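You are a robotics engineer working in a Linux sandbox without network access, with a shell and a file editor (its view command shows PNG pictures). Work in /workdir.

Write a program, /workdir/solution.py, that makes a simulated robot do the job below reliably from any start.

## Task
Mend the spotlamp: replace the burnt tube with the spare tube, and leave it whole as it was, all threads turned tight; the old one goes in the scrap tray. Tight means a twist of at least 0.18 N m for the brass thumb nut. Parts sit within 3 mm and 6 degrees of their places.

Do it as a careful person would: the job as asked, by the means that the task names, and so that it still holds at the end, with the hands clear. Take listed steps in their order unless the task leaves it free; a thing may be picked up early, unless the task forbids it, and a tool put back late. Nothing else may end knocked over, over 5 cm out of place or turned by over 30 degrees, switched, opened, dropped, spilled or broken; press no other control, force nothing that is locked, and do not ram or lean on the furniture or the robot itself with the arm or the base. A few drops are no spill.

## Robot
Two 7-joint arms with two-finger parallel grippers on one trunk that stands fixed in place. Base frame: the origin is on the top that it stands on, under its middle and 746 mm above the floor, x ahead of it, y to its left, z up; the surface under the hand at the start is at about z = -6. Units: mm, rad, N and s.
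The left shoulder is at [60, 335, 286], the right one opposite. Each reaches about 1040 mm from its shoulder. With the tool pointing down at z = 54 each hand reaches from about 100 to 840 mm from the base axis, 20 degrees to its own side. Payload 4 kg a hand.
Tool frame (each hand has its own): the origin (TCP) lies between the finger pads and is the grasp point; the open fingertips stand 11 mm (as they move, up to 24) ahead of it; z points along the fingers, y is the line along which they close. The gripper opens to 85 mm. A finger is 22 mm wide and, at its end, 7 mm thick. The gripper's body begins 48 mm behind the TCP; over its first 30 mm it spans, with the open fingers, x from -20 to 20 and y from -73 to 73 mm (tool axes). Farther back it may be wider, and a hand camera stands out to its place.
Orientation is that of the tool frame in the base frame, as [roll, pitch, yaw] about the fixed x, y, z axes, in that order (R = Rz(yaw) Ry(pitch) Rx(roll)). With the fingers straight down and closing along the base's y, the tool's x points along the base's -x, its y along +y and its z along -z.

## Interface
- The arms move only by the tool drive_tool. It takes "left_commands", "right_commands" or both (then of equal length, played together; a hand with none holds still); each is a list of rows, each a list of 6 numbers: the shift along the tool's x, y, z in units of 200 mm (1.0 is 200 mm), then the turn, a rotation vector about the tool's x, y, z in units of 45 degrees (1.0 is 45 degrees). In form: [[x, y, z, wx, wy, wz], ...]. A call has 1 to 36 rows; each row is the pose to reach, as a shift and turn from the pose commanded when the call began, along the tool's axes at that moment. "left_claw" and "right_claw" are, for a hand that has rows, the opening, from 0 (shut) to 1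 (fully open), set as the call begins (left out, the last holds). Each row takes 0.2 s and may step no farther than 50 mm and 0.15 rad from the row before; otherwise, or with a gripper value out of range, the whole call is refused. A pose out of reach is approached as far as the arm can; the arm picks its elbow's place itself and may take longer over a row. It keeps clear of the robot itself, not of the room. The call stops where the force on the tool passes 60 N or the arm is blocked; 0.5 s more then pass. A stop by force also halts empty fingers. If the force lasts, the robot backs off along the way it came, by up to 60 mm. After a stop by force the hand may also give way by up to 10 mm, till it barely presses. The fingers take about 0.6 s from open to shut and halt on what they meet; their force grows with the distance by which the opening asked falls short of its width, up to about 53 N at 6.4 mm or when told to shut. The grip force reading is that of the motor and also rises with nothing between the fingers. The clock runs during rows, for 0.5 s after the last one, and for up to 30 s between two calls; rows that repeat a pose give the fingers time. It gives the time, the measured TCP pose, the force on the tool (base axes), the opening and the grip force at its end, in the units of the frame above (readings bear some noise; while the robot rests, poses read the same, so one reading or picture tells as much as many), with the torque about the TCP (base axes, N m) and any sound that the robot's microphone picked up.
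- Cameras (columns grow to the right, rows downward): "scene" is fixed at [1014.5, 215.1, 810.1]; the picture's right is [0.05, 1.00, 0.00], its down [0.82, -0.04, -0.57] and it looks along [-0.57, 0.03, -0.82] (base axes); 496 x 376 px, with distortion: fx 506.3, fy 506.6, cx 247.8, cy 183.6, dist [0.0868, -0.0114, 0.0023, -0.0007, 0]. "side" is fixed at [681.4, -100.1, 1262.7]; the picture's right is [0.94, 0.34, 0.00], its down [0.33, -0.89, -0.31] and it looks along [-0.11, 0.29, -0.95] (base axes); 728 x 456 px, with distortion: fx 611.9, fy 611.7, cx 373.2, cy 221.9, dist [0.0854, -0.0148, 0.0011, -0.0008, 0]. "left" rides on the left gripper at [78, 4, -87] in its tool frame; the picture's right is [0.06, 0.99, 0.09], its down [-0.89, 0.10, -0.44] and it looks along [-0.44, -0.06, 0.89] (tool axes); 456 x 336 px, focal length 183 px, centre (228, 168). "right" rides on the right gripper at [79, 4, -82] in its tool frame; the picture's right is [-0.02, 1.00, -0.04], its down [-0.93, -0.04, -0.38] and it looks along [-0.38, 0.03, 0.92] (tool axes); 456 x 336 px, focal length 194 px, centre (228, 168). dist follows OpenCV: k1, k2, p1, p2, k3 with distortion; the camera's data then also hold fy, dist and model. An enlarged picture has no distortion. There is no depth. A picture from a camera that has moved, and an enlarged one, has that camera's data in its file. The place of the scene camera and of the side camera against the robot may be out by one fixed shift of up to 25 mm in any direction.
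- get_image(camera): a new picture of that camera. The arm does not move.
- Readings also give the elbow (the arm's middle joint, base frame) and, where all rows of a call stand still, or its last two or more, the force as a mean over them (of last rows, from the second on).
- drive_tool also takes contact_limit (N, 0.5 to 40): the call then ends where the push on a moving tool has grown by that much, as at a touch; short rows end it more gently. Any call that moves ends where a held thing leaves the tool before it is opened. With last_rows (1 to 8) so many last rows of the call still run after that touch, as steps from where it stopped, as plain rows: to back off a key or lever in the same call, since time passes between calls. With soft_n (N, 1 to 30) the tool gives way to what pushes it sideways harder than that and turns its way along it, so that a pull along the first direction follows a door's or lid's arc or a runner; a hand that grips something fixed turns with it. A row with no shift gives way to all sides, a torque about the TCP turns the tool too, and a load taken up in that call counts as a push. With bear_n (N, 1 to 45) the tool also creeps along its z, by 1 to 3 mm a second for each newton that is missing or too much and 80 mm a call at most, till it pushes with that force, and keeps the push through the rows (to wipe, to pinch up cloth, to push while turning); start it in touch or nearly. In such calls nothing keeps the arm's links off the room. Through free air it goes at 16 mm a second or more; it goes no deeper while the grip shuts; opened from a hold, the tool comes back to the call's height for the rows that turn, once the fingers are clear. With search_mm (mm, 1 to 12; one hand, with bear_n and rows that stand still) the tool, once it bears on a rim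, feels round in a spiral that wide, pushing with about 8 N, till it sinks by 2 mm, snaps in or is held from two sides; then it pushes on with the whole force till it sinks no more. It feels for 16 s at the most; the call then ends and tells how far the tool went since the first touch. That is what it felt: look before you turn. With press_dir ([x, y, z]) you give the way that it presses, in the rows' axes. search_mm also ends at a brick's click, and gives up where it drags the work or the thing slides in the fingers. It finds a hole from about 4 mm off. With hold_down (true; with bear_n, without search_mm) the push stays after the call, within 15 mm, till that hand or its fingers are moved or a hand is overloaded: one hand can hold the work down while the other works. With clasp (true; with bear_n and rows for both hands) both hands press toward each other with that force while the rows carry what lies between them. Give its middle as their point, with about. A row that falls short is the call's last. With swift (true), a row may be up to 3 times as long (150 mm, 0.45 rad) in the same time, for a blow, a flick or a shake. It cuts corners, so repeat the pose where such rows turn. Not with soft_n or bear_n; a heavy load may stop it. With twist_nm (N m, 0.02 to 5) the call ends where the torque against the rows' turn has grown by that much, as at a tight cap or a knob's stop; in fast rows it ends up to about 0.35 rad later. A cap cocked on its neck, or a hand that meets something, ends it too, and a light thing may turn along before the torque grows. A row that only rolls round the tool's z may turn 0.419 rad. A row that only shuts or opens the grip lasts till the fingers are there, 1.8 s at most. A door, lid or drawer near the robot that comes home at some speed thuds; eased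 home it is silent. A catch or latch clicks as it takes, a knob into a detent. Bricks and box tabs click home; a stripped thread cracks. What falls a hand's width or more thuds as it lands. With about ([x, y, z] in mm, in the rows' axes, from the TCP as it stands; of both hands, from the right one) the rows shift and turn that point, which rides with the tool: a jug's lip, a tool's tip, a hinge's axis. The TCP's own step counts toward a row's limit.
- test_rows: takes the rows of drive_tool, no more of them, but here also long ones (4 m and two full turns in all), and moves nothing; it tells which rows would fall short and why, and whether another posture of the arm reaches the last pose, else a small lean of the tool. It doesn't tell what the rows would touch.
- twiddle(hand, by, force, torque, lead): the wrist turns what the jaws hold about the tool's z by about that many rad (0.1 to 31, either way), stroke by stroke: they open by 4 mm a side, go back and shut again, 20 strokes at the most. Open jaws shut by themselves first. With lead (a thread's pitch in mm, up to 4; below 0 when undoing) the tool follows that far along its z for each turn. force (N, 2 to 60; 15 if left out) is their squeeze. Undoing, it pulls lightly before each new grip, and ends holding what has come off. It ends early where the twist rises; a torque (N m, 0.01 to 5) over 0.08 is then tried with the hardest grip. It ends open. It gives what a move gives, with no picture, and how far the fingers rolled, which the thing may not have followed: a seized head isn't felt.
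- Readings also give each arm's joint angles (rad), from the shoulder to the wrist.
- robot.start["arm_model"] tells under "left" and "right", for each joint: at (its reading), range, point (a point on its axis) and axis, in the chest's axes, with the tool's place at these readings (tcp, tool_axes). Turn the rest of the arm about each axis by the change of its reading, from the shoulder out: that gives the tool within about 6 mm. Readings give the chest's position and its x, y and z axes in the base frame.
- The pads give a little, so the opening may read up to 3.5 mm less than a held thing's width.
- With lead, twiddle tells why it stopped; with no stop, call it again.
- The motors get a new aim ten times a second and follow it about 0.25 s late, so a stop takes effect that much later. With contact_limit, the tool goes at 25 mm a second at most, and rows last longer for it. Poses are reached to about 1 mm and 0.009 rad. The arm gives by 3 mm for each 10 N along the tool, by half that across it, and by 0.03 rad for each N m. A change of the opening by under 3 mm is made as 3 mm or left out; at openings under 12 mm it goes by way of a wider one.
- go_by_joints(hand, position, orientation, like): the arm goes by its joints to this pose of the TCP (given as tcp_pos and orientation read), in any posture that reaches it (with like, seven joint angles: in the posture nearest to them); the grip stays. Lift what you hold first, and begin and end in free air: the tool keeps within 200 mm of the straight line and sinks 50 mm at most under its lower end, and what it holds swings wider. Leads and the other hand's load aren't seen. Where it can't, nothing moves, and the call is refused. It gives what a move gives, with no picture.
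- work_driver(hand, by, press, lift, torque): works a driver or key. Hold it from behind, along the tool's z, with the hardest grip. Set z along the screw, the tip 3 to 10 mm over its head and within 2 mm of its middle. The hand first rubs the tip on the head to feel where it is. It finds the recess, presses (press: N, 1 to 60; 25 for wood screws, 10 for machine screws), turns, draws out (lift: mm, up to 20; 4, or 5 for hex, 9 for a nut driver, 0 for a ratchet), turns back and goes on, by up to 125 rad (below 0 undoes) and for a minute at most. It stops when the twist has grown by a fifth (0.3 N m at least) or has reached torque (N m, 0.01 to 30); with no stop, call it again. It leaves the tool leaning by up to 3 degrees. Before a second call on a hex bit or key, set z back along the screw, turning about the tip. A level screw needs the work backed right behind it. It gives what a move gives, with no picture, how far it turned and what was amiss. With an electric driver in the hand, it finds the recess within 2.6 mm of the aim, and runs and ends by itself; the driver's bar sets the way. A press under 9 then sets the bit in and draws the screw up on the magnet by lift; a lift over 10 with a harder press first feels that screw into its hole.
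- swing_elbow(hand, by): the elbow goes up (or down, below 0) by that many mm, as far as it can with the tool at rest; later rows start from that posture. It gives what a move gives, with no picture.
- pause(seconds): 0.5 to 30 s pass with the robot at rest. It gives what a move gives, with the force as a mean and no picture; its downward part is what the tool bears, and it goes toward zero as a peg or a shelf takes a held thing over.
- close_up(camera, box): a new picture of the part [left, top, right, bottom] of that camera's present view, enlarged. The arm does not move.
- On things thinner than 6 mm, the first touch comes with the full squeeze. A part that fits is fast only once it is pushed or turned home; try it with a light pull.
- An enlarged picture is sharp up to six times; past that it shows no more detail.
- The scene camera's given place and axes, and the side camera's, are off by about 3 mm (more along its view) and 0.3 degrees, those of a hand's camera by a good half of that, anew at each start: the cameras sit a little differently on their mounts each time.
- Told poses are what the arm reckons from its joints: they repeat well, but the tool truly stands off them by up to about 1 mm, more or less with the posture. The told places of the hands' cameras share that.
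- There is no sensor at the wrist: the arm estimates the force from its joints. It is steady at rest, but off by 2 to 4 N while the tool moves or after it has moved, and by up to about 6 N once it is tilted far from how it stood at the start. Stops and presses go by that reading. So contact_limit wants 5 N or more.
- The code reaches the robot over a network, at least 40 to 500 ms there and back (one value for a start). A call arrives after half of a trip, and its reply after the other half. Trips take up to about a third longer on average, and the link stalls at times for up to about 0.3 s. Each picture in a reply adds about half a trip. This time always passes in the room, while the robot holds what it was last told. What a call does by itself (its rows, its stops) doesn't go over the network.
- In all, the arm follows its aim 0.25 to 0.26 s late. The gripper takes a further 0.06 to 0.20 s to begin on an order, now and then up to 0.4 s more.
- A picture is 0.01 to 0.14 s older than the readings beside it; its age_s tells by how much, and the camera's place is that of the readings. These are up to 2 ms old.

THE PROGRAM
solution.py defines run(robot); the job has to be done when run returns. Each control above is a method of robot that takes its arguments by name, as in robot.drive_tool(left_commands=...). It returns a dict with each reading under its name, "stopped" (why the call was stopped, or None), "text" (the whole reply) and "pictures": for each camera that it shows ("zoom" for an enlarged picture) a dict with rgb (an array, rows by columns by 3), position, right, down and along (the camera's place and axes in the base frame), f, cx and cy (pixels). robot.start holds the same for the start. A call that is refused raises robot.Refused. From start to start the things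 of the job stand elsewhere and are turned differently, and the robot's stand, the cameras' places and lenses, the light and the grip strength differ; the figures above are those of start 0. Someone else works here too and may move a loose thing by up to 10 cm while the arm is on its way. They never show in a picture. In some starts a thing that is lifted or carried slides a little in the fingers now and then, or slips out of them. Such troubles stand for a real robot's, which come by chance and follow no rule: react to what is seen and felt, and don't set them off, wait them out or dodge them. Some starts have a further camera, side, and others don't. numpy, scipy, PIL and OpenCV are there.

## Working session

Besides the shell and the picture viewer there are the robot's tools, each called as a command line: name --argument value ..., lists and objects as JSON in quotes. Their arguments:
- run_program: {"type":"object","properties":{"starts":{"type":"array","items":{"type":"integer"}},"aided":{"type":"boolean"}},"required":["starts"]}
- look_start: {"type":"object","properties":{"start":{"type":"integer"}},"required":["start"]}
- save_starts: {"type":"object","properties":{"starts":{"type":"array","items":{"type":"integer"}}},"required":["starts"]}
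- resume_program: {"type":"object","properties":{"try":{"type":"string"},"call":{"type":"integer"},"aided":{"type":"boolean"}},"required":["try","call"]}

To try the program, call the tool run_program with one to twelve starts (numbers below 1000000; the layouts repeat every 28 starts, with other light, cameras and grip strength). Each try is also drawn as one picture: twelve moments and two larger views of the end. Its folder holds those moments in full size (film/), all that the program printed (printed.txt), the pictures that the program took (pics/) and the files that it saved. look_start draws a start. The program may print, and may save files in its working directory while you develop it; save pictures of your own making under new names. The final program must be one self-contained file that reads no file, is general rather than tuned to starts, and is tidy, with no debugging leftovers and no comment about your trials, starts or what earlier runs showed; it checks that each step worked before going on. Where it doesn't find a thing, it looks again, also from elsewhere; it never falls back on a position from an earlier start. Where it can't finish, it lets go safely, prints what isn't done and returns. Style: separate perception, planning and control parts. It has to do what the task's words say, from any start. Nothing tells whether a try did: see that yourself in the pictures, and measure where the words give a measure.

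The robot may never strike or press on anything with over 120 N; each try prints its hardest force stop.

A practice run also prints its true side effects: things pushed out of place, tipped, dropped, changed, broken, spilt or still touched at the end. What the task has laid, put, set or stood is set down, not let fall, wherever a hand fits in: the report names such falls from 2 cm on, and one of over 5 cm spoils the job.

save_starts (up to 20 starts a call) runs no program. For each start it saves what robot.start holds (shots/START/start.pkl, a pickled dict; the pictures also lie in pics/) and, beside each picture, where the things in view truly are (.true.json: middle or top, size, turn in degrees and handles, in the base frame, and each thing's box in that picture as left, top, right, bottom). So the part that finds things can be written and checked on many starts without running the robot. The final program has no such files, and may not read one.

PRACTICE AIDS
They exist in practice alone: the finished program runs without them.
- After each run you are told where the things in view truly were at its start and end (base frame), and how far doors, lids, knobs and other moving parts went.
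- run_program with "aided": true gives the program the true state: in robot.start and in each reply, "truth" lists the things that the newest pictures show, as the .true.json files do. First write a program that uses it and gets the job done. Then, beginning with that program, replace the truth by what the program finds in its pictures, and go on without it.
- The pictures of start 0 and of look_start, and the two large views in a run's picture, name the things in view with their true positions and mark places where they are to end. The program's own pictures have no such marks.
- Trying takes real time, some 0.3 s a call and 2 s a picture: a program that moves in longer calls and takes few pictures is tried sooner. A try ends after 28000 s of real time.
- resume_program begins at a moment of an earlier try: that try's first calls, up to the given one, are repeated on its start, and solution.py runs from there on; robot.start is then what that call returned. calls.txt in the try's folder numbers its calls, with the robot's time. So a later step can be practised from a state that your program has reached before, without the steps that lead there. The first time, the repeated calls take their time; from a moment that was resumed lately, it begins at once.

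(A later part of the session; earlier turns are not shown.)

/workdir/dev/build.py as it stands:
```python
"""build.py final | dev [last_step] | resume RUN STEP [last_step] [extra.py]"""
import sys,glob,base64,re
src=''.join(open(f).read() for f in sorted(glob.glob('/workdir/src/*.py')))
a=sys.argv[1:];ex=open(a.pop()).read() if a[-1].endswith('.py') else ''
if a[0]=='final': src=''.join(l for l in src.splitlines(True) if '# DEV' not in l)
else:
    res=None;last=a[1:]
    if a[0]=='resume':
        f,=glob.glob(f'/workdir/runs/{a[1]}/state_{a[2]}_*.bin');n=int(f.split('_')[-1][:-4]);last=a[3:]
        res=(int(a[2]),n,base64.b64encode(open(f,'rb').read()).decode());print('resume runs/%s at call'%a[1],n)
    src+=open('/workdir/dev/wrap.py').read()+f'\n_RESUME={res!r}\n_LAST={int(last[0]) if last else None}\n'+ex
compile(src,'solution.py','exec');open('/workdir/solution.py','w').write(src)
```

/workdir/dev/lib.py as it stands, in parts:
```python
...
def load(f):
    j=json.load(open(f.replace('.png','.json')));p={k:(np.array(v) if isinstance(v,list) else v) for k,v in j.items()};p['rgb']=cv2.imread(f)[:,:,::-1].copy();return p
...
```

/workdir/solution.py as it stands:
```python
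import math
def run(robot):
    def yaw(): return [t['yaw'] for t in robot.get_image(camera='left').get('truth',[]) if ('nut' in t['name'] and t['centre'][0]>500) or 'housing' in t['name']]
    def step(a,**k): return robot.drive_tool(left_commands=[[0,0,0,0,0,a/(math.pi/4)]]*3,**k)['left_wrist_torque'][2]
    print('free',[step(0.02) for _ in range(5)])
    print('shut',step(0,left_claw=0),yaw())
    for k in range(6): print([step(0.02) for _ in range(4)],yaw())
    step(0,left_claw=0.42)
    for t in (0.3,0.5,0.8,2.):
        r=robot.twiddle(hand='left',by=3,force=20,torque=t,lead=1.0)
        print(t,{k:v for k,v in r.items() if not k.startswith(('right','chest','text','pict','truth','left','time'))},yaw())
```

View /workdir/view/a.png

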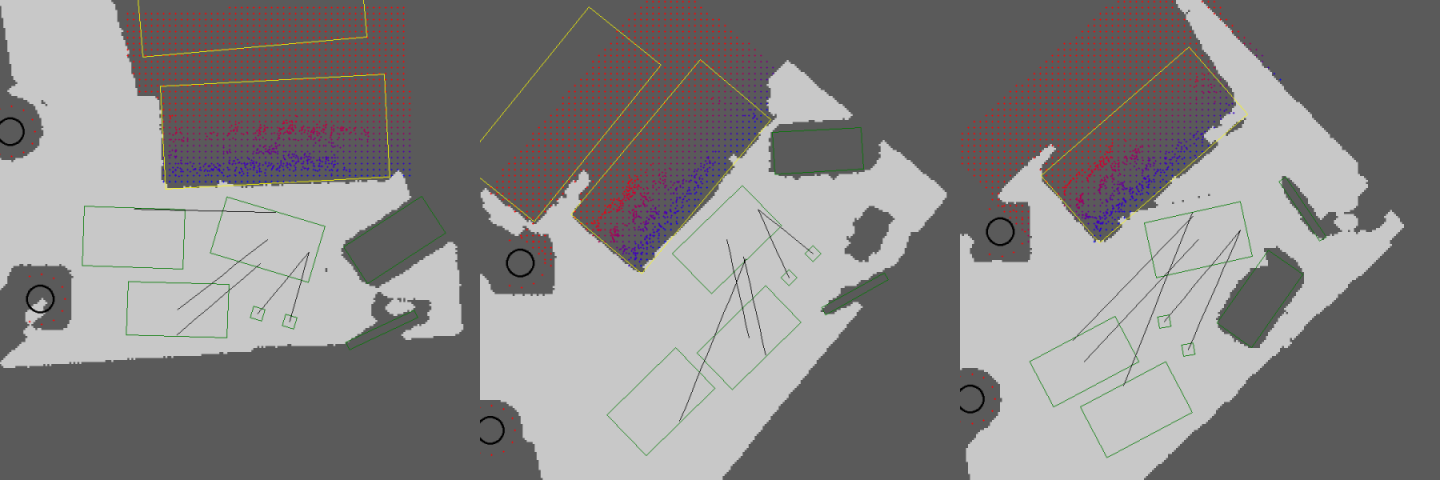

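```bash
cd /workdir && python3 dev/build.py dev
```

```text
(no output)
```

run_program --starts '[1,19,20,26,6,22,3,10]' --aided true

```text
start 1: the program ran to its end; ended at 792 s after 318 calls; force stops 0; side effects: none; picture: runs/022_start1/film.png
truly, at the start (base frame, mm): lamp housing middle [473.0, 382.0, 35.0], turned 44.0 degrees; tube middle [495.0, 359.0, 34.0], turned 44.0 degrees; spare tube middle [729.0, 273.0, 2.0], turned 29.0 degrees; tube middle [451.0, 404.0, 34.0], turned 44.0 degrees; tube retainer middle [473.0, 382.0, 48.0], turned 44.0 degrees; filter screen middle [473.0, 382.0, 65.0], turned 44.0 degrees; safety grille middle [473.0, 382.0, 73.0], turned 44.0 degrees; brass thumb nut middle [411.0, 321.0, 71.0], turned 44.0 degrees; brass thumb nut middle [536.0, 442.0, 71.0], turned 44.0 degrees; burnt tube middle [473.0, 382.0, 34.0], turned 44.0 degrees; scrap top [655.0, 559.0, -2.0], turned -87.0 degrees; spotlamp leaflet middle [362.0, 527.0, 122.0], turned 50.0 degrees; ointment mill leaflet middle [143.0, 632.0, 122.0], turned -129.0 degrees; scrap tray middle [655.0, 559.0, 8.0], turned -87.0 degrees
truly, at the end (base frame, mm): lamp housing middle [473.0, 382.0, 35.0], turned 44.0 degrees; tube middle [496.0, 359.0, 34.0], turned 44.0 degrees; spare tube middle [474.0, 382.0, 34.0], turned 44.0 degrees; tube middle [451.0, 404.0, 34.0], turned 44.0 degrees; tube retainer middle [473.0, 382.0, 48.0], turned 44.0 degrees; filter screen middle [473.0, 381.0, 65.0], turned 44.0 degrees; safety grille middle [473.0, 381.0, 73.0], turned 44.0 degrees; brass thumb nut middle [613.0, 322.0, 2.0], turned -136.0 degrees; brass thumb nut middle [566.0, 274.0, 2.0], turned 35.0 degrees; burnt tube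 middle [661.0, 559.0, 5.0], turned 3.0 degrees; scrap top [655.0, 559.0, -2.0], turned -87.0 degrees; spotlamp leaflet middle [362.0, 527.0, 122.0], turned 50.0 degrees; tube rest middle [746.0, 388.0, 4.0], turned 65.0 degrees
Setback: the arm does not reach that far.
Setback: the arm does not reach that far.
Setback: the arm does not reach that far.
Setback: the arm does not reach that far.
Setback: the arm does not reach that far.
Not done: screw the far thumb nut tight; screw the near thumb nut tight.

start 19: the program ran to its end; ended at 1373 s after 435 calls; force stops 0; side effects: none; picture: runs/022_start19/film.png
truly, at the start (base frame, mm): lamp housing middle [655.0, 34.0, 40.0], turned 31.0 degrees; tube middle [672.0, 5.0, 39.0], turned 31.0 degrees; spare tube middle [822.0, 240.0, 5.0], turned -132.0 degrees; tube middle [638.0, 63.0, 39.0], turned 31.0 degrees; tube retainer middle [655.0, 34.0, 54.0], turned 31.0 degrees; filter screen middle [655.0, 34.0, 72.0], turned 31.0 degrees; safety grille middle [655.0, 34.0, 81.0], turned 31.0 degrees; brass thumb nut middle [576.0, -13.0, 80.0], turned 166.0 degrees; brass thumb nut middle [734.0, 81.0, 80.0], turned -159.0 degrees; burnt tube middle [655.0, 34.0, 39.0], turned 31.0 degrees; scrap top [681.0, 319.0, 1.0], turned -86.0 degrees; spotlamp leaflet middle [487.0, 422.0, 122.0], turned 44.0 degrees; scrap tray middle [681.0, 319.0, 12.0], turned -86.0 degrees; ointment mill leaflet middle [269.0, 531.0, 122.0], turned -142.0 degrees
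truly, at the end (base frame, mm): lamp housing middle [668.0, 14.0, 40.0], turned 61.0 degrees; tube middle [697.0, -2.0, 39.0], turned 61.0 degrees; spare tube middle [668.0, 15.0, 39.0], turned -119.0 degrees; tube middle [638.0, 30.0, 39.0], turned 61.0 degrees; tube retainer middle [668.0, 15.0, 54.0], turned 61.0 degrees; filter screen middle [668.0, 14.0, 72.0], turned 61.0 degrees; safety grille middle [668.0, 14.0, 80.0], turned 61.0 degrees; brass thumb nut middle [623.0, -66.0, 79.0], turned -120.0 degrees; brass thumb nut middle [713.0, 93.0, 79.0], turned -104.0 degrees; burnt tube middle [684.0, 320.0, 9.0], turned 4.0 degrees; scrap top [681.0, 319.0, 1.0], turned -86.0 degrees
Setback: the arm does not reach that far.
Setback: the far thumb nut did not come off in the fingers: the twist at the wrist rose to the torque asked for.
Setback: the far thumb nut did not come off in the fingers: the twist at the wrist rose to the torque asked for.
Setback: the lamp has been moved.
The far thumb nut is tight at 0.3 N m.
The near thumb nut is tight at 0.3 N m.
The spotlamp is mended.

start 20: the program ran to its end; ended at 1291 s after 371 calls; force stops 0; side effects: none; picture: runs/022_start20/film.png
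truly, at the start (base frame, mm): lamp housing middle [515.0, -217.0, 33.0], turned -16.0 degrees; tube middle [506.0, -249.0, 32.0], turned -16.0 degrees; spare tube middle [743.0, -398.0, 3.0], turned -154.0 degrees; tube middle [524.0, -185.0, 32.0], turned -16.0 degrees; tube retainer middle [515.0, -217.0, 47.0], turned -16.0 degrees; filter screen middle [515.0, -217.0, 65.0], turned -16.0 degrees; safety grille middle [515.0, -217.0, 74.0], turned -16.0 degrees; brass thumb nut middle [428.0, -192.0, 72.0], turned -16.0 degrees; brass thumb nut middle [603.0, -242.0, 72.0], turned -16.0 degrees; burnt tube middle [515.0, -217.0, 32.0], turned -16.0 degrees; scrap top [770.0, -218.0, -5.0], turned 124.0 degrees; spotlamp leaflet middle [530.0, 0.0, 132.0], turned 3.0 degrees; ointment mill leaflet middle [481.0, 272.0, 132.0], turned -175.0 degrees; tube rest middle [778.0, -354.0, 1.0], turned -8.0 degrees
truly, at the end (base frame, mm): lamp housing middle [515.0, -217.0, 33.0], turned -16.0 degrees; tube middle [506.0, -249.0, 32.0], turned -16.0 degrees; spare tube middle [516.0, -217.0, 32.0], turned 164.0 degrees; tube middle [524.0, -185.0, 32.0], turned -16.0 degrees; tube retainer middle [516.0, -216.0, 47.0], turned -16.0 degrees; filter screen middle [514.0, -217.0, 65.0], turned -16.0 degrees; safety grille middle [515.0, -217.0, 74.0], turned -16.0 degrees; brass thumb nut middle [427.0, -192.0, 72.0], turned -123.0 degrees; brass thumb nut middle [602.0, -242.0, 72.0], turned 68.0 degrees; burnt tube middle [779.0, -220.0, 2.0], turned 33.0 degrees; scrap top [770.0, -218.0, -5.0], turned 124.0 degrees; gear guard middle [213.0, 467.0, 50.0], turned -175.0 degrees; gear guard middle [154.0, 435.0, 50.0], turned 18.0 degrees; spotlamp leaflet middle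 [530.0, 0.0, 132.0], turned 3.0 degrees; outlet chute middle [293.0, 639.0, 26.0], turned -85.0 degrees; clamp bar middle [262.0, 485.0, 1.0], turned -176.0 degrees
Setback: the far thumb nut did not come off in the fingers: the twist at the wrist rose to the torque asked for.
The far thumb nut is tight at 0.3 N m.
The near thumb nut is tight at 0.3 N m.
The spotlamp is mended.

start 26: the program ran to its end; ended at 899 s after 263 calls; force stops 0; side effects: none; picture: runs/022_start26/film.png
truly, at the start (base frame, mm): lamp housing middle [603.0, 260.0, 39.0], turned 59.0 degrees; tube middle [632.0, 243.0, 38.0], turned 59.0 degrees; spare tube middle [907.0, 248.0, 4.0], turned 37.0 degrees; tube middle [574.0, 277.0, 38.0], turned 59.0 degrees; tube retainer middle [603.0, 260.0, 53.0], turned 59.0 degrees; filter screen middle [603.0, 260.0, 71.0], turned 59.0 degrees; safety grille middle [603.0, 260.0, 80.0], turned 59.0 degrees; brass thumb nut middle [556.0, 181.0, 78.0], turned -85.0 degrees; brass thumb nut middle [649.0, 339.0, 80.0], turned 59.0 degrees; burnt tube middle [603.0, 260.0, 38.0], turned 59.0 degrees; scrap top [792.0, 399.0, 0.0], turned 137.0 degrees; spotlamp leaflet middle [441.0, 452.0, 127.0], turned 41.0 degrees; ointment mill leaflet middle [261.0, 605.0, 127.0], turned -140.0 degrees
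truly, at the end (base frame, mm): lamp housing middle [603.0, 260.0, 39.0], turned 59.0 degrees; tube middle [632.0, 243.0, 38.0], turned 59.0 degrees; spare tube middle [907.0, 248.0, 4.0], turned 37.0 degrees; tube middle [574.0, 277.0, 38.0], turned 59.0 degrees; tube retainer middle [480.0, 24.0, 7.0], turned 60.0 degrees; filter screen middle [343.0, 63.0, 8.0], turned 59.0 degrees; safety grille middle [479.0, 24.0, 11.0], turned 59.0 degrees; brass thumb nut middle [687.0, 112.0, 4.0], turned -30.0 degrees; brass thumb nut middle [721.0, 168.0, 4.0], turned 69.0 degrees; burnt tube middle [793.0, 399.0, 8.0], turned 46.0 degrees; scrap top [792.0, 399.0, 0.0], turned 137.0 degrees; tube rest middle [863.0, 316.0, 6.0], turned 65.0 degrees; scrap tray middle [792.0, 399.0, 11.0], turned 137.0 degrees
Setback: the far thumb nut did not come off in the fingers: the twist at the wrist rose to the torque asked for.
Setback: the near thumb nut did not come off in the fingers: the twist at the wrist rose to the torque asked for.
Setback: the near thumb nut did not come off in the fingers: the twist at the wrist rose to the torque asked for.
Setback: the fingers met something on their way to the spare tube.
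Setback: the fingers met something on their way to the spare tube.
Setback: the fingers met something on their way to the spare tube.
Setback: the fingers met something on their way to the spare tube.
Setback: the fingers met something on their way to the spare tube.
Not done: fit the spare tube; put back the tube retainer; put back the filter screen; put back the safety grille; screw the far thumb nut tight; screw the near thumb nut tight.

start 6: the program ran to its end; ended at 1954 s after 789 calls; force stops 0; side effects: none; picture: runs/022_start6/film.png
truly, at the start (base frame, mm): lamp housing middle [608.0, -8.0, 38.0], turned 50.0 degrees; tube middle [632.0, -29.0, 37.0], turned 50.0 degrees; spare tube middle [709.0, 248.0, 4.0], turned 49.0 degrees; tube middle [583.0, 13.0, 37.0], turned 50.0 degrees; tube retainer middle [608.0, -8.0, 52.0], turned 50.0 degrees; filter screen middle [608.0, -8.0, 69.0], turned 50.0 degrees; safety grille middle [608.0, -8.0, 77.0], turned 50.0 degrees; brass thumb nut middle [551.0, -75.0, 75.0], turned 50.0 degrees; brass thumb nut middle [665.0, 59.0, 77.0], turned 38.0 degrees; burnt tube middle [608.0, -8.0, 37.0], turned 50.0 degrees; scrap top [878.0, 231.0, 0.0], turned 36.0 degrees; spotlamp leaflet middle [551.0, 323.0, 124.0], turned 33.0 degrees; ointment mill leaflet middle [385.0, 502.0, 124.0], turned -149.0 degrees
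truly, at the end (base frame, mm): lamp housing middle [619.0, -71.0, 38.0], turned -10.0 degrees; tube middle [614.0, -103.0, 37.0], turned -10.0 degrees; spare tube middle [620.0, -71.0, 37.0], turned -10.0 degrees; tube middle [626.0, -40.0, 37.0], turned -10.0 degrees; tube retainer middle [619.0, -71.0, 52.0], turned -10.0 degrees; filter screen middle [620.0, -72.0, 69.0], turned -10.0 degrees; safety grille middle [619.0, -71.0, 77.0], turned -9.0 degrees; brass thumb nut middle [532.0, -56.0, 75.0], turned -98.0 degrees; brass thumb nut middle [706.0, -86.0, 75.0], turned -131.0 degrees; burnt tube middle [885.0, 239.0, 8.0], turned -53.0 degrees; scrap top [868.0, 228.0, 0.0], turned 37.0 degrees; spotlamp leaflet middle [551.0, 323.0, 124.0], turned 33.0 degrees
Setback: the tube retainer does not go onto the studs.
Setback: the tube retainer does not go onto the studs.
Setback: the filter screen does not go onto the studs.
Setback: the filter screen does not go onto the studs.
Setback: the filter screen does not go onto the studs.
Setback: the filter screen does not go onto the studs.
Setback: the safety grille does not go onto the studs.
Setback: the lamp has been moved.
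The far thumb nut is tight at 0.3 N m.
The near thumb nut is tight at 0.3 N m.
The spotlamp is mended.

start 22: the program ran to its end; ended at 12 s after 8 calls; force stops 0; side effects: none; picture: runs/022_start22/film.png
truly, at the start (base frame, mm): lamp housing middle [661.0, 153.0, 34.0], turned 31.0 degrees; tube middle [677.0, 125.0, 33.0], turned 31.0 degrees; spare tube middle [812.0, 272.0, 1.0], turned -141.0 degrees; tube middle [645.0, 179.0, 33.0], turned 31.0 degrees; tube retainer middle [661.0, 153.0, 47.0], turned 31.0 degrees; filter screen middle [661.0, 153.0, 64.0], turned 31.0 degrees; safety grille middle [661.0, 153.0, 72.0], turned 31.0 degrees; brass thumb nut middle [587.0, 108.0, 72.0], turned 155.0 degrees; brass thumb nut middle [735.0, 197.0, 70.0], turned 31.0 degrees; burnt tube middle [661.0, 152.0, 33.0], turned 31.0 degrees; scrap top [748.0, 419.0, -3.0], turned -174.0 degrees; spotlamp leaflet middle [435.0, 431.0, 129.0], turned 42.0 degrees; ointment mill leaflet middle [245.0, 575.0, 129.0], turned -138.0 degrees
truly, at the end (base frame, mm): lamp housing middle [661.0, 153.0, 34.0], turned 31.0 degrees; tube middle [677.0, 125.0, 33.0], turned 31.0 degrees; spare tube middle [812.0, 272.0, 1.0], turned -141.0 degrees; tube middle [645.0, 179.0, 33.0], turned 31.0 degrees; tube retainer middle [661.0, 153.0, 47.0], turned 31.0 degrees; filter screen middle [661.0, 153.0, 64.0], turned 31.0 degrees; safety grille middle [661.0, 153.0, 72.0], turned 31.0 degrees; brass thumb nut middle [587.0, 108.0, 72.0], turned 155.0 degrees; brass thumb nut middle [735.0, 197.0, 70.0], turned 31.0 degrees; burnt tube middle [661.0, 152.0, 33.0], turned 31.0 degrees; scrap top [748.0, 419.0, -3.0], turned -174.0 degrees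; spotlamp leaflet middle [435.0, 431.0, 129.0], turned 42.0 degrees
Setback: the arm does not reach that far.
Setback: the arm does not reach that far.
Setback: the arm does not reach that far.
Setback: the arm does not reach that far.
Setback: the arm does not reach that far.
Not done: find the lamp, the spare tube and the scrap tray; take off the far thumb nut; take off the near thumb nut; take off the safety grille; take off the filter screen; take off the tube retainer; put the burnt tube in the scrap tray; fit the spare tube; put back the tube retainer; put back the filter screen; put back the safety grille; screw the far thumb nut tight; screw the near thumb nut tight.

start 3: the program ran to its end; ended at 1536 s after 399 calls; force stops 0; side effects: none; picture: runs/022_start3/film.png
truly, at the start (base frame, mm): lamp housing middle [542.0, 249.0, 39.0], turned 39.0 degrees; tube middle [561.0, 224.0, 38.0], turned 39.0 degrees; spare tube middle [807.0, 370.0, 19.0], turned 72.0 degrees; tube middle [522.0, 274.0, 38.0], turned 39.0 degrees; tube retainer middle [542.0, 249.0, 53.0], turned 39.0 degrees; filter screen middle [542.0, 249.0, 70.0], turned 39.0 degrees; safety grille middle [542.0, 249.0, 78.0], turned 39.0 degrees; brass thumb nut middle [474.0, 195.0, 76.0], turned 39.0 degrees; brass thumb nut middle [609.0, 303.0, 76.0], turned -154.0 degrees; burnt tube middle [542.0, 249.0, 38.0], turned 39.0 degrees; scrap top [678.0, 439.0, 3.0], turned 53.0 degrees; spotlamp leaflet middle [414.0, 532.0, 137.0], turned 42.0 degrees; scrap tray middle [678.0, 439.0, 13.0], turned 53.0 degrees; tube rest middle [808.0, 369.0, 9.0], turned 72.0 degrees
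truly, at the end (base frame, mm): lamp housing middle [537.0, 224.0, 39.0], turned -5.0 degrees; tube middle [536.0, 192.0, 38.0], turned -5.0 degrees; spare tube middle [538.0, 224.0, 38.0], turned 175.0 degrees; tube middle [540.0, 255.0, 38.0], turned -5.0 degrees; tube retainer middle [537.0, 223.0, 53.0], turned -5.0 degrees; filter screen middle [537.0, 223.0, 70.0], turned -5.0 degrees; safety grille middle [537.0, 223.0, 78.0], turned -5.0 degrees; brass thumb nut middle [451.0, 231.0, 76.0], turned -8.0 degrees; brass thumb nut middle [623.0, 216.0, 76.0], turned -127.0 degrees; burnt tube middle [679.0, 438.0, 10.0], turned -37.0 degrees; scrap top [679.0, 438.0, 3.0], turned 53.0 degrees; spotlamp leaflet middle [414.0, 532.0, 137.0], turned 42.0 degrees
The far thumb nut is tight at 0.25 N m.
The near thumb nut is tight at 0.25 N m.
The spotlamp is mended.

start 10: the program ran to its end; ended at 852 s after 245 calls; force stops 0; side effects: none; picture: runs/022_start10/film.png
truly, at the start (base frame, mm): lamp housing middle [629.0, -26.0, 40.0], turned -52.0 degrees; tube middle [604.0, -45.0, 39.0], turned -52.0 degrees; spare tube middle [681.0, -190.0, 7.0], turned 162.0 degrees; tube middle [654.0, -6.0, 39.0], turned -52.0 degrees; tube retainer middle [629.0, -26.0, 53.0], turned -52.0 degrees; filter screen middle [629.0, -26.0, 70.0], turned -52.0 degrees; safety grille middle [629.0, -26.0, 78.0], turned -52.0 degrees; brass thumb nut middle [576.0, 43.0, 77.0], turned -52.0 degrees; brass thumb nut middle [682.0, -94.0, 77.0], turned -52.0 degrees; burnt tube middle [629.0, -26.0, 39.0], turned -52.0 degrees; scrap top [833.0, 11.0, 3.0], turned 16.0 degrees; spotlamp leaflet middle [586.0, 215.0, 133.0], turned 11.0 degrees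; ointment mill leaflet middle [434.0, 414.0, 133.0], turned -166.0 degrees
truly, at the end (base frame, mm): lamp housing middle [627.0, -27.0, 40.0], turned -51.0 degrees; tube middle [603.0, -47.0, 39.0], turned -52.0 degrees; spare tube middle [681.0, -190.0, 7.0], turned 162.0 degrees; tube middle [652.0, -8.0, 39.0], turned -52.0 degrees; tube retainer middle [425.0, -102.0, 9.0], turned -82.0 degrees; filter screen middle [289.0, -102.0, 10.0], turned -82.0 degrees; safety grille middle [425.0, -102.0, 13.0], turned -82.0 degrees; brass thumb nut middle [560.0, -213.0, 7.0], turned 92.0 degrees; brass thumb nut middle [537.0, -141.0, 7.0], turned 137.0 degrees; burnt tube middle [826.0, 12.0, 10.0], turned 105.0 degrees; scrap top [818.0, 8.0, 3.0], turned 15.0 degrees; scrap tray middle [818.0, 8.0, 13.0], turned 15.0 degrees; ointment mill leaflet middle [434.0, 414.0, 133.0], turned -166.0 degrees; tube rest middle [888.0, -133.0, 9.0], turned 46.0 degrees; spotlamp leaflet middle [586.0, 215.0, 133.0], turned 11.0 degrees; mill frame middle [384.0, 702.0, 62.0], turned -166.0 degrees
Setback: something is in the way in the scrap tray.
Setback: the burnt tube does not lie in the scrap tray.
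Setback: the fingers met something on their way to the burnt tube.
Setback: the arm does not reach that far.
Setback: the fingers met something on their way to the burnt tube.
Not done: put the burnt tube in the scrap tray; fit the spare tube; put back the tube retainer; put back the filter screen; put back the safety grille; screw the far thumb nut tight; screw the near thumb nut tight.
```

```bash
cd /workdir && cat > dev/c.sh <<'E'
#!/bin/bash
# c.sh RUN FROM TO : calls and traces between two call numbers
awk -v a=$2 -v b=$3 '/^[0-9]+ /{n=$1} n>=a && n<=b' /workdir/runs/$1/log.txt | sed -E "s/np.float64//g; s/ +/ /g; s/'TRUE', //; s/recognise //; s/STOP stopped in/STOP/; s/\((left|right) hand\)//; s/[']//g; s/\.0([],])/\1/g; s/,//g; s/the twist at the wrist rose to the torque asked for/TORQUE/; s/fingers rolled/rolled/" | cut -c1-${W:-230}
E
chmod +x dev/c.sh; W=330 dev/c.sh 022_start22 0 5; echo; grep -m2 -B4 SETBACK runs/022_start1/log.txt | cut -c1-330;  echo; grep -m1 -B3 "SETBACK the arm" runs/022_start19/log.txt | cut -c1-330; echo; grep -m1 -B2 "SETBACK the arm" runs/022_start10/log.txt | cut -c1-330
```

```text
== step 0 survey [] call 0
1 drive r 4 t 1.4 [374.2 -38.4 370] h-180.0 [0. 0.] F [0.8 1 -0.4] Tz -0.01 w 85.0 g 0.1 j 2.36 
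2 drive r 16 t 5.2 [289.4 -502.4 416.2] h78.4 [ 0. -0.1] F [1.3 0.7 0.3] Tz 0.08 w 85.0 g 0.1 j 1.957 
3 drive l 4 t 6.5 [413.8 352.7 369.6] h-179.8 [-0.1 -0.1] F [-0.6 0.8 -0.5] Tz 0.07 w 85.0 g 0.1 j 2.697 
4 drive l 9 t 9.4 [629.5 157.6 346.1] h-144.6 [-0.4 -1.1] F [-0.8 0.7 -1.2] Tz 0.03 w 85.0 g 0.0 j 1.845 [left hand out of reach approached as far as the arm can: row 7 (row 7: joint 1 at its end (1 is at the shoulder); short by 15.0 mm and 0.035 rad)]
 * SETBACK the arm does not reach that far
== step 0 survey [] call 4
5 drive l 3 t 10.2 [629.7 157.8 349.4] h-144.6 [-0.4 -1.3] F [-1.4 0.9 -0.8] Tz -0.08 w 85.0 g 0.0 j 1.852 [left hand out of reach approached as far as the arm can: row 1 (row 1: joint 1 at its end (1 is at the shoulder); short by 21.0 mm and 0.0 rad)]
 * SETBACK the arm does not reach that far
== step 0 survey [] call 5

291 drive l 3 {'left_c': 1.0} t 757.8 [443.1, 361.0, 153.6] h44.4 [0.1 0.1] F [1.5, 1.0, -2.2] Tz -0.04 w 85.1 g 0.0 j -0.361  
  * #51 recognise GRILLE [473.26 380.96  58.92] yaw 44.1 tilt 0.0 d [-0.   -0.11  0.5 ] sup 0.98 col 0.90 ('TRUE', [473.0, 381.0, 73.0], 44.0, 0, 59.0)
  * #52 studs STUDS [473.16 380.85  -7.12] yaw 44.0 tilt 0.0 d [-0.15 -0.   -0.  ] sup 0.75 col 0.49 ('TRUE', [473.0, 382.0, 35.0], 44.0, 0, -6.0)
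296 drive l 12 {'left_c': 1.0} t 762.0 [492.0, 293.6, 82.8] h-6.6 [ 1.2 -1.1] F [-2.8, 4.2, 20.5] Tz 0.23 w 86.0 g 5.5 j 0.274  
  * SETBACK the arm does not reach that far
297 drive l 3 {'left_c': 1.0} t 763.3 [492.0, 293.6, 82.7] h-6.6 [ 1.2 -1.1] F [-2.7, 4.1, 20.6] Tz 0.24 w 86.0 g 5.4 j 0.274  
298 drive l 6  t 765.1 [488.9, 289.8, 105.1] h-6.9 [-0.1 -0.2] F [0.2, -0.5, -0.4] Tz -0.18 w 85.1 g 0.1 j 0.276  
  * SETBACK the arm does not reach that far

67 drive l 10 {'contac': 25} t 88.2 [720.3, 94.6, 96.2] h-20.3 [-0.4 -1.7] F [7.5, 1.0, -0.7] Tz -0.26 w 24.8 g 95.4 j -0.188  
68 drive l 3 {'left_c': 0.45} t 90.0 [720.2, 94.7, 96.2] h-20.3 [-0.5 -1.6] F [-0.2, -0.4, -0.1] Tz -0.24 w 38.9 g 0.1 j -0.187  
69 drive l 5  t 91.6 [714.3, 88.6, 126.5] h-20.8 [-0.5 -1.7] F [-0.8, 0.3, -0.3] Tz -0.1 w 38.9 g 0.0 j -0.18  
  * SETBACK the arm does not reach that far

233 drive r 3 {'right_': 0.43} t 833.2 [820.5, 9.8, 33.7] h106.5 [  9.9 -26.9] F [-1.2, -0.8, 6.5] Tz -0.19 w 36.8 g 0.2 j 1.333  
234 drive r 6  t 835.0 [806.5, 4.2, 51.9] h106.5 [  9.9 -26.9] F [-0.4, -0.3, 1.9] Tz -0.17 w 36.8 g 0.1 j 1.323  
  * SETBACK the arm does not reach that far
```

```bash
cd /workdir && python3 - <<'E'
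import pickle,numpy as np
np.set_printoptions(precision=2,suppress=True,linewidth=200)
for s in (0,19,22):
    d=pickle.load(open(f'shots/{s}/start.pkl','rb'))
    for side in ('left','right'):
        m=d['arm_model'][side];J=m['joints'] if 'joints' in m else m
        print(s,side,[j['range'] for j in J] if isinstance(J,list) else {k:(v['range'] if isinstance(v,dict) else '') for k,v in J.items()})
for s in range(28):
    d=pickle.load(open(f'shots/{s}/start.pkl','rb'))
    print(s,np.array(d['left_joint angles']),np.array(d['right_joint angles']))
E
W=330 dev/c.sh 022_start19 62 72 | grep drive
```

```text
0 left {'at': '', 'range': '', 'point': '', 'axis': '', 'slides': '', 'tcp': '', 'tool_axes': ''}
0 right {'at': '', 'range': '', 'point': '', 'axis': '', 'slides': '', 'tcp': '', 'tool_axes': ''}
19 left {'at': '', 'range': '', 'point': '', 'axis': '', 'slides': '', 'tcp': '', 'tool_axes': ''}
19 right {'at': '', 'range': '', 'point': '', 'axis': '', 'slides': '', 'tcp': '', 'tool_axes': ''}
22 left {'at': '', 'range': '', 'point': '', 'axis': '', 'slides': '', 'tcp': '', 'tool_axes': ''}
22 right {'at': '', 'range': '', 'point': '', 'axis': '', 'slides': '', 'tcp': '', 'tool_axes': ''}
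0 [ 0.05  0.34  0.64  1.36 -0.2   1.51 -2.56] [ 0.91  0.49 -0.    1.28  0.    1.37  2.23]
1 [ 0.12  0.13  0.5   1.72 -0.07  1.3  -2.75] [ 0.91  0.44  0.07  1.32 -0.03  1.38  2.3 ]
2 [ 0.36  0.14  0.76  1.62 -0.1   1.42 -2.74] [ 0.87  0.41  0.02  1.22 -0.01  1.51  2.29]
3 [ 0.09  0.48  0.78  1.35 -0.33  1.44 -2.48] [ 0.85  0.37  0.04  1.21 -0.02  1.56  2.33]
4 [ 0.43  0.29  0.98  1.63 -0.25  1.35 -2.56] [ 0.78  0.36 -0.01  1.54  0.    1.24  2.35]
5 [-0.82  0.5  -1.29  1.68  0.5   1.34  2.58] [ 0.65  0.32 -0.12  1.57  0.04  1.25  2.36]
6 [-0.16  0.2  -0.58  1.67  0.11  1.31  2.7 ] [ 0.44  0.21 -0.3   1.54  0.06  1.4   2.4 ]
7 [-0.78  0.62 -1.78  1.6   0.61  1.67  2.16] [ 0.61  0.47  0.93  1.64 -0.39  1.24 -2.74]
8 [-0.08  0.29 -0.68  1.43  0.18  1.49  2.54] [-0.49  0.32 -1.13  1.54  0.29  1.47  2.49]
9 [ 0.58  0.55 -0.26  0.96  0.13  1.65  2.34] [ 0.6   0.41  1.24  1.57 -0.39  1.44 -2.47]
10 [ 0.01  0.24 -0.47  1.6   0.11  1.33  2.65] [-0.41  0.57 -1.1   1.45  0.51  1.43  2.44]
11 [ 0.2   0.35  0.68  1.68 -0.23  1.19 -2.61] [ 0.38  0.49 -0.36  1.44  0.18  1.24  2.39]
12 [ 0.7   0.52  0.02  1.26 -0.01  1.36  2.46] [-0.87  0.69 -1.52  1.73  0.7   1.41  2.37]
13 [ 0.3   0.19  0.87  1.56 -0.14  1.46 -2.57] [0.83 0.39 0.   1.38 0.   1.36 2.31]
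14 [ 0.16  0.15  0.7   1.56 -0.1   1.47 -2.59] [ 0.83  0.35  0.03  1.31 -0.01  1.47  2.34]
15 [-0.59  0.59 -1.32  1.45  0.56  1.53  2.44] [ 0.04  0.4  -0.63  1.6   0.25  1.22  2.43]
16 [-0.63  0.39  0.13  1.47 -0.05  1.29 -2.38] [ 0.89  0.46  0.03  1.39 -0.01  1.29  2.28]
17 [ 0.58  0.74 -0.11  0.84  0.07  1.56  2.48] [ 0.26  0.45  0.92  1.48 -0.36  1.38 -2.47]
18 [ 0.42  0.17  0.93  1.67 -0.14  1.37 -2.6 ] [ 0.81  0.39 -0.01  1.46  0.    1.29  2.32]
19 [-0.48  0.59 -1.13  1.56  0.55  1.34  2.43] [-0.58  0.49 -0.88  1.56  0.39  1.27  2.8 ]
20 [ 0.61  0.52 -0.15  1.01  0.07  1.62  2.4 ] [ 0.27  0.49  1.    1.37 -0.41  1.5  -2.43]
21 [-0.22  0.48  0.59  1.4  -0.27  1.34 -2.32] [ 0.91  0.45  0.04  1.29 -0.02  1.4   2.27]
22 [ 1.95 -0.5   1.53  1.76  0.5   1.42  2.64] [ 0.65  0.32 -0.13  1.57  0.04  1.26  2.36]
23 [-0.14  0.36  0.54  1.58 -0.19  1.25 -2.43] [ 0.87  0.45  0.    1.39 -0.    1.31  2.28]
24 [ 1.95 -0.7   1.35  1.83  0.69  1.51  2.43] [ 0.63  0.27 -0.14  1.43  0.04  1.45  2.37]
25 [-0.59  0.39  0.18  1.45 -0.07  1.31 -2.37] [ 0.84  0.39  0.01  1.34 -0.    1.41  2.31]
26 [ 0.21  0.13  0.61  1.67 -0.08  1.37 -2.73] [0.84 0.39 0.   1.32 0.   1.43 2.31]
27 [ 0.2   0.27  0.68  1.74 -0.18  1.19 -2.61] [ 0.44  0.39 -0.21  1.25  0.08  1.5   2.5 ]
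63 drive l 6 {left_c: 0.45} t 81.3 [732.8 81.5 128.5] h-20.7 [-0.4 -1.6] F [0.1 -0.5 -0.5] Tz -0.16 w 38.9 g 0.1 j -0.106 
65 drive l 9 {contac: 6.5} t 84.0 [733.3 81.7 96.2] h-20.7 [-0.4 -1.6] F [-1.7 -1.1 0.9] Tz -0.19 w 38.3 g 0.1 j -0.133 
66 drive l 3 {left_c: 0.0} t 85.6 [733 81.1 96.1] h-20.7 [-0.5 -1.6] F [-3 -3.6 1.7] Tz -0.16 w 24.8 g 96.0 j -0.134 
67 drive l 10 {contac: 25} t 88.2 [720.3 94.6 96.2] h-20.3 [-0.4 -1.7] F [7.5 1 -0.7] Tz -0.26 w 24.8 g 95.4 j -0.188 
68 drive l 3 {left_c: 0.45} t 90.0 [720.2 94.7 96.2] h-20.3 [-0.5 -1.6] F [-0.2 -0.4 -0.1] Tz -0.24 w 38.9 g 0.1 j -0.187 
69 drive l 5 t 91.6 [714.3 88.6 126.5] h-20.8 [-0.5 -1.7] F [-0.8 0.3 -0.3] Tz -0.1 w 38.9 g 0.0 j -0.18 
70 drive l 3 {left_c: 0.55} t 93.0 [714.2 88.6 126.3] h-20.8 [-0.5 -1.6] F [-0.8 0.3 -0.2] Tz -0.11 w 46.7 g 0.1 j -0.18 
71 drive l 6 t 94.8 [713 88.9 156] h-20.8 [-0.5 -1.7] F [-0.2 0.3 -1] Tz -0.18 w 46.7 g 0.0 j -0.161 
72 drive l 9 {left_c: 1.0} t 97.3 [624.8 12.7 161.6] h30.6 [0.2 0.1] F [-1 -0.8 -0.5] Tz -0.21 w 84.8 g 0.0 j -1.253 
```

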